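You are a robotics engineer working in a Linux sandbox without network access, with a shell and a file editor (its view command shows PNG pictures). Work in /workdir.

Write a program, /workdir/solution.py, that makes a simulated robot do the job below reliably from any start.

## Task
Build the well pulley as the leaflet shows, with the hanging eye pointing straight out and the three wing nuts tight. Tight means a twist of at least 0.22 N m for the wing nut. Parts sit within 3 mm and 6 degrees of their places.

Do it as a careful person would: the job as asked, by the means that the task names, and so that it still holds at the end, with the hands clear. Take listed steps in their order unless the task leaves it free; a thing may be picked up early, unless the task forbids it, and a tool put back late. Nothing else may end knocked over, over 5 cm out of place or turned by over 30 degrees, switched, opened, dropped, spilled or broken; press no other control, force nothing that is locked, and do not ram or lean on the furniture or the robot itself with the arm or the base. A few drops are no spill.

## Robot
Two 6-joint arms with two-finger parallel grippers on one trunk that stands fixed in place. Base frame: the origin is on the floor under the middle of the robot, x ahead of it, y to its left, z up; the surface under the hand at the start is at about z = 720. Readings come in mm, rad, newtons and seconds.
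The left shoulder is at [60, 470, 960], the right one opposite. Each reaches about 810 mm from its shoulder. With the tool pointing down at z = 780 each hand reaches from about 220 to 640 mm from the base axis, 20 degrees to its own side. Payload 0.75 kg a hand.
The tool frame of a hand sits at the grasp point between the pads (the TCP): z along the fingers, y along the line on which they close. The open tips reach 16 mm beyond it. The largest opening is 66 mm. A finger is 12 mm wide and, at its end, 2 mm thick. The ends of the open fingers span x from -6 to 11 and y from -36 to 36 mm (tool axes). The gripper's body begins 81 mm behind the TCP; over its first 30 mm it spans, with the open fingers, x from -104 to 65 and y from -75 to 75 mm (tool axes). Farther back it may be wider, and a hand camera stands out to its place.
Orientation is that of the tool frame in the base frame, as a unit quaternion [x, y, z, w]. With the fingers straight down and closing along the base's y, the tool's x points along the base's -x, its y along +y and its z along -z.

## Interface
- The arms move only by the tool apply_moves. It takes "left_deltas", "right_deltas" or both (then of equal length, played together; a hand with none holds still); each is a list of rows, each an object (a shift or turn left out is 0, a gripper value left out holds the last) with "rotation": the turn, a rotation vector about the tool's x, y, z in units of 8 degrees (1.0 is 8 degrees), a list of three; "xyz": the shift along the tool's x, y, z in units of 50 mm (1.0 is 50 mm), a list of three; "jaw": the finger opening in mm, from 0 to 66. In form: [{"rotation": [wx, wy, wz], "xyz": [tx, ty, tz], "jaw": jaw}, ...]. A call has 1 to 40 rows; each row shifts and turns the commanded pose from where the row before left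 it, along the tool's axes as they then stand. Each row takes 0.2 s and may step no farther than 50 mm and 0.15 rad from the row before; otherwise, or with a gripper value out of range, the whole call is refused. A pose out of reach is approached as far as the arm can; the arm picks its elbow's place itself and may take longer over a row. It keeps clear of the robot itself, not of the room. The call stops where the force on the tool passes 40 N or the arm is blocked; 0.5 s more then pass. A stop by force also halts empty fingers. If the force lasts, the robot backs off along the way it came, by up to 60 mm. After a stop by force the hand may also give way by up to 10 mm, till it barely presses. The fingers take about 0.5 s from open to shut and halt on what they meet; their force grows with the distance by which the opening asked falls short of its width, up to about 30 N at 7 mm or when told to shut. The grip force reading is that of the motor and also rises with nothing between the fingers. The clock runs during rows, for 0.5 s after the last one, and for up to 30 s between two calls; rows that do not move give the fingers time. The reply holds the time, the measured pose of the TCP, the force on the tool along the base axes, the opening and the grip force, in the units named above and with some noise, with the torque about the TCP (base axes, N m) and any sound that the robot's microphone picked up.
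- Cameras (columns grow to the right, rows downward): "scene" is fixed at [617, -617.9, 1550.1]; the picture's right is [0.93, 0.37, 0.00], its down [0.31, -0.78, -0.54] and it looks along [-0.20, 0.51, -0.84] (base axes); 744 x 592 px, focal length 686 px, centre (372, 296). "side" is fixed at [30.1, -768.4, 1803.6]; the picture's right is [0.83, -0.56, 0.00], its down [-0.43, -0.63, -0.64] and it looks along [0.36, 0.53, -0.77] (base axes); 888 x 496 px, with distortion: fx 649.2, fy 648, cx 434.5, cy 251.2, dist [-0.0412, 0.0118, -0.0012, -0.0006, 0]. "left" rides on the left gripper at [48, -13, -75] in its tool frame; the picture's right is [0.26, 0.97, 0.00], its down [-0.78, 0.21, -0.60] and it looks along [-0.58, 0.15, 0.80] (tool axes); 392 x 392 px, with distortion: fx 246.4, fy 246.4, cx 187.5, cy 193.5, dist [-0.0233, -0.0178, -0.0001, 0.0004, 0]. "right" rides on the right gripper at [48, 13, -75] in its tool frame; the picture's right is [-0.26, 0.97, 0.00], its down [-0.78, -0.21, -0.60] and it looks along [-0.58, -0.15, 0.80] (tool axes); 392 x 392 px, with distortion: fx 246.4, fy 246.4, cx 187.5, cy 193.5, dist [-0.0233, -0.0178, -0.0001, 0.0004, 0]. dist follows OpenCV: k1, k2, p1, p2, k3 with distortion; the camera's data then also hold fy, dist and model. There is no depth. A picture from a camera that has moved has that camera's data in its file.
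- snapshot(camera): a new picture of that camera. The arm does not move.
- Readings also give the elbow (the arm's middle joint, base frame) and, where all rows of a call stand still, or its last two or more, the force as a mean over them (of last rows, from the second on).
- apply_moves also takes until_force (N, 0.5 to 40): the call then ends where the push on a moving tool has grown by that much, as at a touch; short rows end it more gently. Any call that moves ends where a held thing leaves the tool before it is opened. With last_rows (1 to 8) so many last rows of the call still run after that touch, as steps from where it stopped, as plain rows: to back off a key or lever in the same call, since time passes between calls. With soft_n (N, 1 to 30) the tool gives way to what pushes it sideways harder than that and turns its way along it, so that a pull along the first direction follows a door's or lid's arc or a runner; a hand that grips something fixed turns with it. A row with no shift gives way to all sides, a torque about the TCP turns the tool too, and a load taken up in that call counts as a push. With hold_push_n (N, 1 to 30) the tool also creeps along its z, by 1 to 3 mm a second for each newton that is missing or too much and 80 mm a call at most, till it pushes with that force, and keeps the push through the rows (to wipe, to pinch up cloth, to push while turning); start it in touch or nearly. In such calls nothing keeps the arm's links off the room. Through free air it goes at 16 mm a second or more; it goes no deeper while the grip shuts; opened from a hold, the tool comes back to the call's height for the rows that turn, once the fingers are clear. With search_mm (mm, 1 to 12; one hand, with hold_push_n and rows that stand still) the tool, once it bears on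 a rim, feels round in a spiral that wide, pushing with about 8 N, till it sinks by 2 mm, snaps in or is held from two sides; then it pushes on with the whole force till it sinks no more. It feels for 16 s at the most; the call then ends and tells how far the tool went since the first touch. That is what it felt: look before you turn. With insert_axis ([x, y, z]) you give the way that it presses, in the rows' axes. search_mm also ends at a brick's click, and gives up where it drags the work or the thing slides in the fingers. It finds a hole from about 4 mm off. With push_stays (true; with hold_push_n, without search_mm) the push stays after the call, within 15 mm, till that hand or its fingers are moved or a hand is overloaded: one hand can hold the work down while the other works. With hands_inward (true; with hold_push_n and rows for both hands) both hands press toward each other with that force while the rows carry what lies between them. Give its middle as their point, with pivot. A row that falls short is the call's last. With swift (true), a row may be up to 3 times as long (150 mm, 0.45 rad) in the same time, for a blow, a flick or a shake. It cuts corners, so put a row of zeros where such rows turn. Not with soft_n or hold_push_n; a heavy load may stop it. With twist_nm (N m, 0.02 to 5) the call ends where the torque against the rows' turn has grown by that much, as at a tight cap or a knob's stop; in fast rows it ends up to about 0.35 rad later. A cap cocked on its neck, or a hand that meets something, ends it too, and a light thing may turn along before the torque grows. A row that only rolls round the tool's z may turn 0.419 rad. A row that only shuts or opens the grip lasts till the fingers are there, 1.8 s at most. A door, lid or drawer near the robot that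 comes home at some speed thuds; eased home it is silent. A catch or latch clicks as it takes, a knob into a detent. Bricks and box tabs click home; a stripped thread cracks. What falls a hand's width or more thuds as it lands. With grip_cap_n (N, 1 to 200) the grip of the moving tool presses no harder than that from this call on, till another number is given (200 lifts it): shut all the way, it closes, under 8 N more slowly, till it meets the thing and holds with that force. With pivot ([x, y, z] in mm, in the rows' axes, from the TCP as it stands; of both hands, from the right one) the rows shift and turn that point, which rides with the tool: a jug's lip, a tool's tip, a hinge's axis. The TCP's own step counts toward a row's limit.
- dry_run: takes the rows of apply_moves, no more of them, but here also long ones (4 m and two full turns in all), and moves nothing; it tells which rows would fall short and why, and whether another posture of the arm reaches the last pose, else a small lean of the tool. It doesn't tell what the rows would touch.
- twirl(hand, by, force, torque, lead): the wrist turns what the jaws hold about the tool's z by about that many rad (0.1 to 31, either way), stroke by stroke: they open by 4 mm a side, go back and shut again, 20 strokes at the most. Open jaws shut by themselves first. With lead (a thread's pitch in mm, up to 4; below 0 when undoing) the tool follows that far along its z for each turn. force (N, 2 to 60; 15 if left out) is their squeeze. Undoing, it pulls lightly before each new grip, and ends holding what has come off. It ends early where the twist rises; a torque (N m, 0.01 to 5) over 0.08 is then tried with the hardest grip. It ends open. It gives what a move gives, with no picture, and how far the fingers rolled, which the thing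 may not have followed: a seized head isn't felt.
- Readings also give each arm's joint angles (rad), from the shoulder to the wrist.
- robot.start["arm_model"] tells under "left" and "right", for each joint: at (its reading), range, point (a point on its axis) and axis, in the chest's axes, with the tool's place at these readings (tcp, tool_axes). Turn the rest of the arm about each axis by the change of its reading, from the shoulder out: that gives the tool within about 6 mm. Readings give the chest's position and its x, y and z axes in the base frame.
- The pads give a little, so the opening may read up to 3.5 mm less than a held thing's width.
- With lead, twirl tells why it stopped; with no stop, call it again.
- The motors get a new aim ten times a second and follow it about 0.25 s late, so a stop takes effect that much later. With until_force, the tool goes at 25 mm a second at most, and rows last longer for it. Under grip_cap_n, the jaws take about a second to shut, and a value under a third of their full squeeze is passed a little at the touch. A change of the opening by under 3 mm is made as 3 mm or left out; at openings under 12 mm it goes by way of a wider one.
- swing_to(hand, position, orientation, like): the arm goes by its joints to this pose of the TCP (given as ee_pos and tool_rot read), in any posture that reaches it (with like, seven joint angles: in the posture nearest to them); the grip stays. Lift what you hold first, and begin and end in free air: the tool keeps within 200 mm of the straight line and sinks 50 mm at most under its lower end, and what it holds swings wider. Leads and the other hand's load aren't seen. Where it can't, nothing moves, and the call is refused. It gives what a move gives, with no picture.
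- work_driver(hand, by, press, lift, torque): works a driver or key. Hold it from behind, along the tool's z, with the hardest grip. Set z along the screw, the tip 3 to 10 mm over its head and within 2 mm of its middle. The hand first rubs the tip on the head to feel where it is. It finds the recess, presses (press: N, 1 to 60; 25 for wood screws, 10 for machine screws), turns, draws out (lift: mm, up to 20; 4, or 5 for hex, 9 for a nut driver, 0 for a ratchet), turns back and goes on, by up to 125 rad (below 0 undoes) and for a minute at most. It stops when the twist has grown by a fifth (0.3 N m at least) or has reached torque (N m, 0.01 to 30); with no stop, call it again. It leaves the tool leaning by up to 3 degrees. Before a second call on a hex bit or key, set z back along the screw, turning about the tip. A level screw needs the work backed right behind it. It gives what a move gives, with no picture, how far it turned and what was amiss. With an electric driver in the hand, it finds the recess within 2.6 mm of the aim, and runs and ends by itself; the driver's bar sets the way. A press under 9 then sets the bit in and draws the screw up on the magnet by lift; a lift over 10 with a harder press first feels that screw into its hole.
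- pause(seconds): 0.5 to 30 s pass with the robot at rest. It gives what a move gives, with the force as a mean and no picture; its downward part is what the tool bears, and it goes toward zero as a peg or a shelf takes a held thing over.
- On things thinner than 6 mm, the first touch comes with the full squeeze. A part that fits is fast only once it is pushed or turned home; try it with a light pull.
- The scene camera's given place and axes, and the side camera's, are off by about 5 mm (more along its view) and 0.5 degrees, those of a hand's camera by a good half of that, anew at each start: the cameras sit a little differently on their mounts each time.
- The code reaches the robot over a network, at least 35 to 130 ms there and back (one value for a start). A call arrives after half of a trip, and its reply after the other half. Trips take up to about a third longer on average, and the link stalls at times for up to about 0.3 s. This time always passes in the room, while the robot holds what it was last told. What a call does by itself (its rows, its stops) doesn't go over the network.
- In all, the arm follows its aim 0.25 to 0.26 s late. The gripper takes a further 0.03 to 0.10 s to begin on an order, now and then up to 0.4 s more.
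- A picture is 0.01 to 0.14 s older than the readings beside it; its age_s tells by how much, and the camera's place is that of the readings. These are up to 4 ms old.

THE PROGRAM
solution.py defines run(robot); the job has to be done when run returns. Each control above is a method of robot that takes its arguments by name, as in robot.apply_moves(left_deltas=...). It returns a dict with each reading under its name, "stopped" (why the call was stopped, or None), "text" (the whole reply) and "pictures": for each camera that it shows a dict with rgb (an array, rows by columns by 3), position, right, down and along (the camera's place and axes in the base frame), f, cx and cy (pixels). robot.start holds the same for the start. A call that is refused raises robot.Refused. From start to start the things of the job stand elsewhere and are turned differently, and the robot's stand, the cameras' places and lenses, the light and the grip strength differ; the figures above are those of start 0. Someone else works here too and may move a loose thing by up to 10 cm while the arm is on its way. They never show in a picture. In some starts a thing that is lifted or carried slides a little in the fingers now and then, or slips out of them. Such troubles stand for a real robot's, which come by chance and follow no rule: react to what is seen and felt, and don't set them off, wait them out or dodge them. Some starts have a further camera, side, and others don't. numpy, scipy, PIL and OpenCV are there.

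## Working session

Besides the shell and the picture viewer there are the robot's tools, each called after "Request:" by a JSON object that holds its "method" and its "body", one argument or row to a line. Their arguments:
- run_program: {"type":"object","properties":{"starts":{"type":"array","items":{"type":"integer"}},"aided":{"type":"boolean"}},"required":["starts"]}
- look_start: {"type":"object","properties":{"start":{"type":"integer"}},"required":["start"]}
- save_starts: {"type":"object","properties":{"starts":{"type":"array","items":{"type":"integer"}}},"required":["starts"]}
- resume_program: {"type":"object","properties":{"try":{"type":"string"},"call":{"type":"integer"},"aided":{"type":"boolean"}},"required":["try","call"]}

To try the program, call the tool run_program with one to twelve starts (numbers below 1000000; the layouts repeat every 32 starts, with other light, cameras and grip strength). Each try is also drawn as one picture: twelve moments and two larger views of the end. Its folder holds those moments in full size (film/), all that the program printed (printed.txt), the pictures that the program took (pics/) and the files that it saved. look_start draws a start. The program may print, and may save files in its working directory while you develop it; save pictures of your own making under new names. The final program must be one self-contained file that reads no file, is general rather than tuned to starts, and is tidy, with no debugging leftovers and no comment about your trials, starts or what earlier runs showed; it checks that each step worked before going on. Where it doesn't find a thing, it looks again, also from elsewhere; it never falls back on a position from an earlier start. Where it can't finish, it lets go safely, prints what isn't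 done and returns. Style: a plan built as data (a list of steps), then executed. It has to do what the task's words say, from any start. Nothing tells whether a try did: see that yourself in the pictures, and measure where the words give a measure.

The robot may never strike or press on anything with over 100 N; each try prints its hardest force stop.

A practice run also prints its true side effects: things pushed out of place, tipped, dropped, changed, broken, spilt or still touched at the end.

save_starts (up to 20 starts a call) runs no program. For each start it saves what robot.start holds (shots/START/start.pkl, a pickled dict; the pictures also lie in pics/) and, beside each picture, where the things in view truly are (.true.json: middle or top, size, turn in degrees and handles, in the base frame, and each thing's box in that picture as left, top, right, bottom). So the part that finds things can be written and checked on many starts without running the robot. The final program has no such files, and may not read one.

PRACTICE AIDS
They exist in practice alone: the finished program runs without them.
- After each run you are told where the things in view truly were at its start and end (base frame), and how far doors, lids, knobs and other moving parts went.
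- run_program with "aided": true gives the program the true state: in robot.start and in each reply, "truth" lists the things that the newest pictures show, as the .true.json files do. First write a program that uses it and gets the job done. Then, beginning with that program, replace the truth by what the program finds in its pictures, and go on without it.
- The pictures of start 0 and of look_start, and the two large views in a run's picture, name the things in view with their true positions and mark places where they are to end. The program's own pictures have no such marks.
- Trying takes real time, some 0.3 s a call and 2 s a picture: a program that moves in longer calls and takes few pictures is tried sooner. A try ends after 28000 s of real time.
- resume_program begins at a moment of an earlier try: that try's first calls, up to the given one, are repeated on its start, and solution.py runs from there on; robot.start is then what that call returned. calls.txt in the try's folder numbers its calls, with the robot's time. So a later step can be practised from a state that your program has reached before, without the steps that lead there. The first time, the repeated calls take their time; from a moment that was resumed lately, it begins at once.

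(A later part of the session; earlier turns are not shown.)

View /workdir/tmp/a.png

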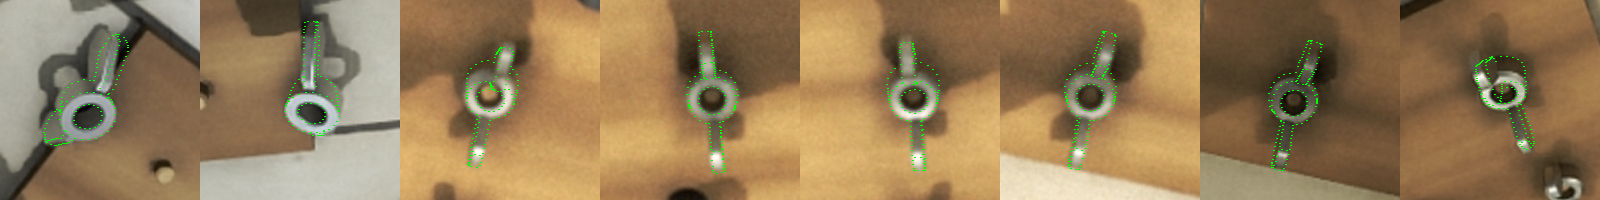

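```bash
cd /workdir; wc -l src/*.py tmp/old_p7.py dev/*.py; cat src/p1_geometry.py src/p2_arm.py
```

```text
   300 src/p1_geometry.py
   126 src/p2_arm.py
   400 src/p3_vision.py
   189 src/p4_motion.py
   277 src/p5_planning.py
   263 src/p6_finding.py
   196 src/p7_scout.py
   194 tmp/old_p7.py
    15 dev/an1.py
     7 dev/build.py
    38 dev/cal1.py
    24 dev/f1.py
    21 dev/f2.py
    16 dev/f3.py
    17 dev/f4.py
    78 dev/fit0.py
   101 dev/harness.py
    16 dev/joints.py
    30 dev/kin.py
    31 dev/lib.py
    13 dev/offline.py
    26 dev/ortho0.py
    11 dev/ramp.py
     8 dev/rv.py
    54 dev/shapefit.py
     8 dev/sub.py
    21 dev/t1.py
    92 dev/vis0.py
  2572 total
"""Builds the well pulley with two arms.

The hand cameras fit the outlines of known shapes. One Kalman filter holds the places of all things and the
errors of both arms, so that every picture also calibrates the arm that took it. Lengths are in mm, angles in rad.
"""
import os

os.environ.setdefault("OPENBLAS_NUM_THREADS", "1")

from dataclasses import dataclass
from functools import cached_property

import cv2
import numpy as np
from scipy.spatial import ConvexHull, cKDTree

cv2.setNumThreads(1)

# ---------------------------------------------------------------------------------------------------- geometry

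DEG = np.pi / 180
X, Y, Z = np.eye(3)
TABLE = 720.0
norm = np.linalg.norm


def vec(*values):
    return np.array(values, float)


def unit(v):
    return v / np.maximum(norm(v, axis=-1, keepdims=True), 1e-12)


def cross(a, b):
    return a[..., [1, 2, 0]] * b[..., [2, 0, 1]] - a[..., [2, 0, 1]] * b[..., [1, 2, 0]]


def skew(v):
    return np.array([[0, -v[2], v[1]], [v[2], 0, -v[0]], [-v[1], v[0], 0]])


def rot(v):
    """The rotation matrix of a rotation vector."""
    return cv2.Rodrigues(np.array(v, float))[0]


def rotvec(R):
    """The rotation vector of a rotation matrix."""
    w = vec(R[2, 1] - R[1, 2], R[0, 2] - R[2, 0], R[1, 0] - R[0, 1]) / 2
    sine, cosine = norm(w), (np.trace(R) - 1) / 2
    if sine < 1e-4:
        return w if cosine > 0 else cv2.Rodrigues(R)[0].ravel()
    return w * np.arctan2(sine, cosine) / sine


def wrap(angle, period=2 * np.pi):
    return (angle + period / 2) % period - period / 2


def heading(v):
    return np.arctan2(v[1], v[0])


def level(angle):
    return vec(np.cos(angle), np.sin(angle), 0)


def between(a, b):
    return np.arctan2(norm(cross(a, b)), a @ b)


def swing(a, b):
    """The shortest rotation that takes direction a to direction b."""
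    axis = cross(a, b)
    if norm(axis) < 1e-9:
        axis = cross(a, X if abs(a[0]) < 0.9 else Y)
    return rot(unit(axis) * between(a, b))


def quaternion_matrix(quat):
    x, y, z, w = unit(vec(*quat))
    return np.eye(3) + 2 * w * skew((x, y, z)) + 2 * skew((x, y, z)) @ skew((x, y, z))


@dataclass(frozen=True)
class Pose:
    """A frame, or a stack of frames."""
    p: np.ndarray
    R: np.ndarray

    def __matmul__(self, other):
        return Pose(self.p + (self.R @ other.p[..., None])[..., 0], self.R @ other.R)

    def __getitem__(self, index):
        return Pose(self.p[index], self.R[index])

    def inv(self):
        return Pose(-self.R.T @ self.p, self.R.T)

    def out(self, points):
        """Points of this frame in the outer frame."""
        return points @ self.R.T + self.p

    def into(self, points):
        return (points - self.p) @ self.R

    def shifted(self, by):
        return Pose(self.p + by, self.R)

    def turned(self, R, about=None):
        about = self.p if about is None else about
        return Pose(about + R @ (self.p - about), R @ self.R)

    def nudged(self, twist):
        return Pose(self.p + twist[:3], rot(twist[3:]) @ self.R)

    def toward(self, other, share):
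        return Pose(self.p + (other.p - self.p) * share, rot(rotvec(other.R @ self.R.T) * share) @ self.R)

    @property
    def axis(self):
        return self.R[..., 2]

    @property
    def yaw(self):
        return heading(self.R[:, 0])

    @property
    def tilt(self):
        return between(self.axis, Z)


def flat(p, yaw=0.0):
    return Pose(vec(*p), rot(Z * yaw))


def stack(poses):
    return Pose(np.array([pose.p for pose in poses]), np.array([pose.R for pose in poses]))


def box(size, centre):
    return vec(*centre) + np.array([(i, j, k) for i in (-1, 1) for j in (-1, 1) for k in (-1, 1)]) * vec(*size) / 2


def lathe(profile, at=(0, 0), sides=24):
    """The corners of a solid of revolution with this (radius, height) profile."""
    a = np.arange(sides) * 2 * np.pi / sides
    grow = 2 / (1 + np.cos(np.pi / sides))
    return np.vstack([np.c_[at[0] + grow * r * np.cos(a), at[1] + grow * r * np.sin(a), np.full(sides, z)]
                      for r, z in profile])


def rod(a, b, radius, sides=8):
    a, b = vec(*a), vec(*b)
    return Pose(a, swing(Z, unit(b - a))).out(lathe([(radius, 0), (radius, norm(b - a))], sides=sides))


def circle(centre, radius, step=1.5):
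    """Points and tangents along a level circle."""
    a = np.linspace(0, 2 * np.pi, max(14, int(2 * np.pi * radius / step)), endpoint=False)
    return (vec(*centre) + radius * np.c_[np.cos(a), np.sin(a), 0 * a], np.c_[-np.sin(a), np.cos(a), 0 * a])


def line(a, b, step=1.5):
    a, b = vec(*a), vec(*b)
    n = max(1, int(norm(b - a) / step))
    return a + np.outer((np.arange(n) + 0.5) / n, b - a), np.tile(unit(b - a), (n, 1))


class Shape:
    """A rigid shape: convex solids, round holes (centre, radius, facing) and round wires (curve, radius).

    `fillers` are further solids that hide and collide but have no outline of their own; `hollows` are solids
    that have an outline but hide nothing.
    """

    def __init__(self, solids, holes=(), wires=(), fillers=(), hollows=(), step=1.5):
        self.corners = np.vstack([*solids, *fillers, *hollows])
        self.centre = (self.corners.max(0) + self.corners.min(0)) / 2
        self.radius = norm(self.corners - self.centre, axis=1).max()
        self.solids = [*solids, *fillers]
        planes = [np.unique(ConvexHull(solid).equations.round(4), axis=0) for solid in self.solids]
        self.planes, self.planes_by_solid = np.vstack(planes), planes
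        self.first_plane = np.cumsum([0] + [len(p) for p in planes[:-1]])
        rows = [row for solid in (*solids, *hollows) for row in self._edges(solid, step)]
        for centre, radius, facing in holes:
            points, tangents = circle(centre, radius, min(step, 1.5))
            rows += [(p, t, Z * facing, Z * 0, 2 * np.pi * radius / len(points)) for p, t in zip(points, tangents)]
        self.points, self.tangents, self.face_a, self.face_b, self.lengths = map(np.array, zip(*rows))
        self.rim = ~self.face_b.any(1)
        self.crease = (self.face_a * self.face_b).sum(1) < 0.6
        self.wires = wires
        cloud = np.vstack([self.corners, *([row[0] for row in self._edges(solid, 2 * step)] for solid in self.solids)])
        self.cloud = cloud[np.unique(np.rint(cloud / min(2 * step, 5)), axis=0, return_index=True)[1]]

    @staticmethod
    def _edges(solid, step):
        hull = ConvexHull(solid)
        for i, triangle in enumerate(hull.simplices):
            for k, j in enumerate(hull.neighbors[i]):
                a, b = hull.equations[i, :3], hull.equations[j, :3]
                if j > i and a @ b < 0.99999:
                    ends = solid[np.delete(triangle, k)]
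                    points, tangents = line(*ends, step)
                    yield from ((p, t, a, b, norm(ends[1] - ends[0]) / len(points)) for p, t in zip(points, tangents))

    def distance(self, points):
        """About how far points lie outside the shape; below zero inside."""
        heights = points @ self.planes[:, :3].T + self.planes[:, 3]
        return np.maximum.reduceat(heights, self.first_plane, axis=1).min(1)

    def hides(self, points, eye, grow=-0.15):
        """Which points the shape hides from an eye."""
        hidden = np.zeros(len(points), bool)
        way = eye - points
        along = np.clip(((self.centre - points) * way).sum(1) / (way * way).sum(1), 0, 1)
        near = norm(points + way * along[:, None] - self.centre, axis=1) < self.radius + max(grow, 0)
        if near.any():
            heights = points[near] @ self.planes[:, :3].T + self.planes[:, 3] - grow
            slopes = way[near] @ self.planes[:, :3].T
            meets = -heights / np.where(slopes == 0, 1e-9, slopes)
            enters = np.maximum.reduceat(np.where(slopes < 0, meets, 0), self.first_plane, axis=1)
            leaves = np.minimum.reduceat(np.where(slopes >= 0, meets, 1), self.first_plane, axis=1)
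            hidden[near] = (np.maximum(enters, 0) < np.minimum(leaves, 1)).any(1)
        return hidden

    def outline(self, eye):
        """The edges that an eye sees: points, tangents, outward directions (zero on creases) and lengths."""
        sight = eye - self.points
        a, b = (sight * self.face_a).sum(1) > 0, (sight * self.face_b).sum(1) > 0
        i = np.flatnonzero(np.where(self.rim, a, (a != b) | (a & self.crease)))
        outward = (self.face_a[i] + self.face_b[i]) * ((a != b) & ~self.rim)[i, None]
        parts = [(self.points[i], self.tangents[i], outward, self.lengths[i])]
        for (points, tangents), radius in self.wires:
            side = unit(cross(tangents, eye - points))
            lengths = np.full(len(points), norm(points[1] - points[0]))
            parts += [(points + s * radius * side, tangents, s * side, lengths) for s in (-1, 1)]
        parts = [np.concatenate(column) for column in zip(*parts)]
        seen = ~self.hides(parts[0], eye, -0.4 if self.wires else -0.15)
        return [column[seen] for column in parts]


# ------------------------------------------------------------------------------------------------------- the kit

PITCH = 75.0          # from stud to stud
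STUD_TOP = 55.0       # heights over the foot of the studded strap
PLATE = 4.0
EYE_REACH = 43.3      # from the axis of the eye's tube to the middle of its ring
WING = [(6.0, 2.0), (11.0, 2.0), (19.7, 10.9), (19.9, 17.2), (17.5, 19.9), (12.3, 19.9), (6.3, 9.0)]


def tube(radius, length, bore):
    return Shape([lathe([(radius, 0), (radius, length)])], [((0, 0, length), bore, 1), ((0, 0, 0), bore, -1)])


def ring_of_rods(centre, radius, thickness, count):
    corners = [vec(*centre) + radius * level(a) for a in np.linspace(0, 2 * np.pi, count + 1)]
    return [rod(a, b, thickness, 6) for a, b in zip(corners, corners[1:])]


def wheel_shape():
    ends = np.linspace(0, 2 * np.pi, 17)
    rim = [np.array([r * level(a) + Z * z for r in (45.9, 56) for a in pair for z in (4, 22)])
           for pair in zip(ends, ends[1:])]
    spokes = [(level(a) * 16 + Z * 13, level(a) * 44 + Z * 13) for a in (np.arange(4) + 0.5) * np.pi / 2]
    holes = [((0, 0, 13 + facing * half), r, facing) for facing in (1, -1) for r, half in ((8.2, 13), (45, 9.1))]
    return Shape([lathe([(15, 0), (15, 26)])], holes, [(line(a, b, 3), 3.3) for a, b in spokes],
                 rim + [rod(a, b, 3.1, 6) for a, b in spokes], [lathe([(56, 4), (56, 22.2)], sides=48)], step=3)


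def peg(x, y, radius, top):
    return lathe([(radius, 9), (radius, top)], (x, y), 10)


SHAPES = {
    "mat": Shape([box((270, 160, 5), (0, 0, 2.5))], step=6),
    "parts board": Shape([box((180, 210, 9), (0, 0, 4.5))], step=5, fillers=[
        *(peg(x, -72, 3, 15) for x in (-58, 0, 58)), peg(-58, -5, 3.2, 25), peg(-58, 65, 3.2, 25), peg(0, 65, 3.2, 25),
        *(solid for x in (0, 58) for solid in (box((9, 36, 8), (x, -5, 13)), peg(x, -5, 3.2, 20.5)))]),
    "wheel board": Shape([box((220, 210, 9), (0, 0, 4.5))], step=5, fillers=[
        peg(45, 0, 5, 19), *(box((56, 8, 8), (-70, y, 13)) for y in (-50, 50))]),
    "leaflet": Shape([np.array([(x, y, z) for x in (-211, 211) for y, z in ((0, 0), (155, 268), (197, 0))])], step=8),
    "clutter": Shape([np.array([(x, y, z) for x in (-300, 300) for y, z in ((0, 0), (60, 150), (300, 150), (300, 0))])],
                     step=10),
    "studded strap": Shape([box((180, 44, PLATE), (0, 0, PLATE / 2))] + [
        lathe([(4, PLATE), (4, STUD_TOP - 1.3), (3.1, STUD_TOP)], (x, 0), 16) for x in (-PITCH, 0, PITCH)], step=2),
    "drilled strap": Shape([box((180, 44, PLATE), (0, 0, PLATE / 2))], [
        ((x, 0, z), 5, facing) for x in (-PITCH, 0, PITCH) for z, facing in ((PLATE, 1), (0, -1))], step=2),
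    "washer": tube(14, 4, 4.6),
    "bush": tube(7.9, 27, 4.6),
    "sleeve": tube(8, 35, 4.8),
    "wheel": wheel_shape(),
    "eye": Shape([lathe([(10.4, 0), (10.4, 35)])], [((0, 0, 35), 4.8, 1), ((0, 0, 0), 4.8, -1)],
                 [(circle((EYE_REACH, 0, 17.5), 18, 2.5), 3.8), (line((11, 0, 17.5), (21, 0, 17.5), 2), 4.8)],
                 ring_of_rods((EYE_REACH, 0, 17.5), 18, 3.3, 12) + [rod((9, 0, 17.5), (24, 0, 17.5), 4.5)]),
    "nut": Shape([lathe([(8, 0), (7, 9)])] + [
        np.array([(s * x, y, z) for x, z in WING for y in (-1.6, 1.6)]) for s in (-1, 1)],
        [((0, 0, 9), 4.1, 1), ((0, 0, 0), 4.1, -1)]),
}


# ------------------------------------------------------------------------------------------------------ the arms

DOWN = np.diag([-1.0, 1.0, -1.0])


def hand_axes(yaw, tilt=0.0, lean=0.0):
    """Fingers down with the camera looking along yaw; tilt lifts the tips that way, lean lifts them to the left."""
    return rot(Z * yaw) @ rot(-Y * tilt) @ rot(X * lean) @ DOWN


def finger_solids(side):
    """One finger of the shut gripper in tool axes."""
    blade = [(-1.5, 0, 16), (8, 0, 16), (-1.5, 2, 16), (8, 2, 16), (-17, 0, -52), (22, 0, -52),
             (-17, 22, -52), (22, 22, -52)]
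    root = box((42, 34, 38), (3, 17, -62))
    return [np.array(blade, float) * (1, side, 1), root * (1, side, 1)]


FINGERS = {side: Shape(finger_solids(side)) for side in (-1, 1)}
BODY = Shape([box((56, 150, 32), (0, 0, -96)), box((50, 70, 45), (40, 0, -103)), box((90, 56, 55), (-60, 0, -122)),
              rod((0, 0, -110), (0, 0, -235), 42)], step=8)


class Arm:
    """The geometry of one arm. Joints: waist, shoulder, elbow, forearm roll, wrist pitch, wrist roll."""

    LOW = vec(-2.6, -0.9, 0.26, -2.9, 0.25, -2.98)
    HIGH = vec(2.6, 1.39, 2.7, 2.9, 2.12, 2.98)
    # How far each error of the arm is expected to lie from zero.
    SPREAD = np.r_[vec(0.8, 0.5, 0.6, 2.2, 1.5, 3.0) * DEG,      # joint offsets
                   vec(0.3, 0.3, 0.3) * DEG,                      # sag of shoulder, elbow and wrist
                   1.5, 1.5, 1.0, vec(0.15, 0.15) * DEG,          # place and lean of the base
                   1.0, 1.0,                                      # lengths of the links
                   vec(0.4, 0.4, 0.4), vec(0.1, 0.1, 0.1) * DEG,  # what is left, which changes as the arm moves
                   vec(2, 2, 2), vec(0.3, 0.3, 0.3) * DEG]        # the camera on its mount
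    REST, MOUNT = slice(16, 22), slice(22, 28)

    def __init__(self, start, name):
        model = start["arm_model"][name]
        points = np.array(model["point"])
        self.name = name
        self.shoulder = vec(*start["chest position"]) + points[1] @ np.array(start["chest axes"])
        self.upper, self.fore = norm(points[3] - points[1]), norm(points[5] - points[3])
        self.palm = norm(model["tcp"] - points[5])
        self.mount = self.read(start).inv() @ camera_pose(start["pictures"][name])
        self.errors = np.zeros(len(self.SPREAD))

    def read(self, reply):
        return Pose(vec(*reply[f"{self.name}_ee_pos"]), quaternion_matrix(reply[f"{self.name}_tool_rot"]))

    def chain(self, q):
        """The tool's pose, and a point on and the direction of each joint's axis."""
        waist = rot(Z * q[0])
        upper, fore = waist @ rot(Y * q[1]), waist @ rot(Y * (q[1] + q[2]))
        pitched = fore @ rot(Z * q[3]) @ rot(Y * q[4])
        elbow = self.shoulder + self.upper * upper[:, 2]
        wrist = elbow + self.fore * fore[:, 2]
        tool = Pose(wrist + self.palm * pitched[:, 2], pitched @ rot(Z * q[5]))
        return (tool, np.array([self.shoulder, self.shoulder, elbow, wrist, wrist, wrist]),
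                np.array([Z, waist[:, 1], waist[:, 1], fore[:, 2], pitched[:, 1], pitched[:, 2]]))

    def forward(self, q):
        return self.chain(q)[0]

    def inverse(self, tool):
        """The joints that the readings would show at this pose; out of reach, the elbow comes out straight."""
        x, y, z = np.moveaxis(tool.p - self.palm * tool.axis - self.shoulder, -1, 0)
        cosine = (x * x + y * y + z * z - self.upper ** 2 - self.fore ** 2) / (2 * self.upper * self.fore)
        waist, elbow = np.arctan2(y, x), np.arccos(np.clip(cosine, -1, 1))
        shoulder = (np.arctan2(np.hypot(x, y), z)
                    - np.arctan2(self.fore * np.sin(elbow), self.upper + self.fore * np.cos(elbow)))
        side = np.stack([-np.sin(waist), np.cos(waist), 0 * x], -1)
        fore = np.sin(shoulder + elbow)[..., None] * cross(side, Z) + np.cos(shoulder + elbow)[..., None] * Z
        W = np.stack([cross(side, fore), side, fore], -2) @ tool.R
        return np.stack([waist, shoulder, elbow, np.arctan2(W[..., 1, 2], W[..., 0, 2]),
                         np.arccos(np.clip(W[..., 2, 2], -1, 1)), np.arctan2(W[..., 2, 1], -W[..., 2, 0])], -1)

    @staticmethod
    def load(q):
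        """Gravity's torque on shoulder, elbow and wrist, as shares of the greatest."""
        wrist = np.sin(q[1] + q[2]) * np.cos(q[4]) + np.cos(q[1] + q[2]) * np.sin(q[4]) * np.cos(q[3])
        elbow = 0.8 * np.sin(q[1] + q[2]) + 0.2 * wrist
        return vec(0.6 * np.sin(q[1]) + 0.4 * elbow, elbow, wrist)

    def offsets(self, q):
        offsets = self.errors[:6].copy()
        offsets[[1, 2, 4]] += self.errors[6:9] * self.load(q)
        return offsets

    def true(self, q, twists=False):
        """Where the tool truly is at these readings; with twists, also how that changes with each error."""
        tool, points, axes = self.chain(q + self.offsets(q))
        joints = np.vstack([cross(axes, tool.p - points).T, axes.T])
        small = np.zeros((6, 13))
        small[:3, :3] = np.eye(3)
        small[:, 3:5] = np.vstack([-skew(tool.p - self.shoulder), np.eye(3)])[:, :2]
        small[:3, 5], small[:3, 6] = unit(points[2] - points[1]), axes[3]
        small[:, 7:] = np.eye(6)
        tool = tool.nudged(small @ self.errors[9:22])
        return (tool, np.hstack([joints, joints[:, [1, 2, 4]] * self.load(q), small])) if twists else tool

    def true_mount(self):
        return self.mount.nudged(self.errors[self.MOUNT])

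    def solve(self, tool):
        """The readings at which the tool truly has this pose."""
        aim = tool
        for _ in range(3):
            q = self.inverse(aim)
            q = q - self.offsets(q)
            aim = tool @ self.true(q).inv() @ aim if q[2] > 0.1 else aim
        return q

    def reaches(self, q):
        return bool(np.all(q >= self.LOW) and np.all(q <= self.HIGH))

    def strain(self, tools):
        """How awkward each pose of a stack is for the arm; infinite where it has no room left to correct itself."""
        q = self.inverse(tools) - self.errors[:6]
        within = ((q > self.LOW + vec(0, 0, 0.13, 0.3, 0.07, 0.12)) & (q < self.HIGH - vec(0, 0.02, 0.1, 0.3, 0.1, 0.12)))
        over = np.maximum(0, np.stack([1.5 * (0.7 - q[..., 2]), 2.5 * (0.55 - q[..., 4]), 2 * (q[..., 4] - 1.8),
                                       0.6 * (np.abs(q[..., 3]) - 1.3), 0.3 * (np.abs(q[..., 5]) - 1.6)]))
        tilts = np.arccos(np.clip(-tools.axis[..., 2], -1, 1))
        return np.where(within.all(-1), (tilts / (45 * DEG)) ** 2 + over.sum(0), np.inf)
```

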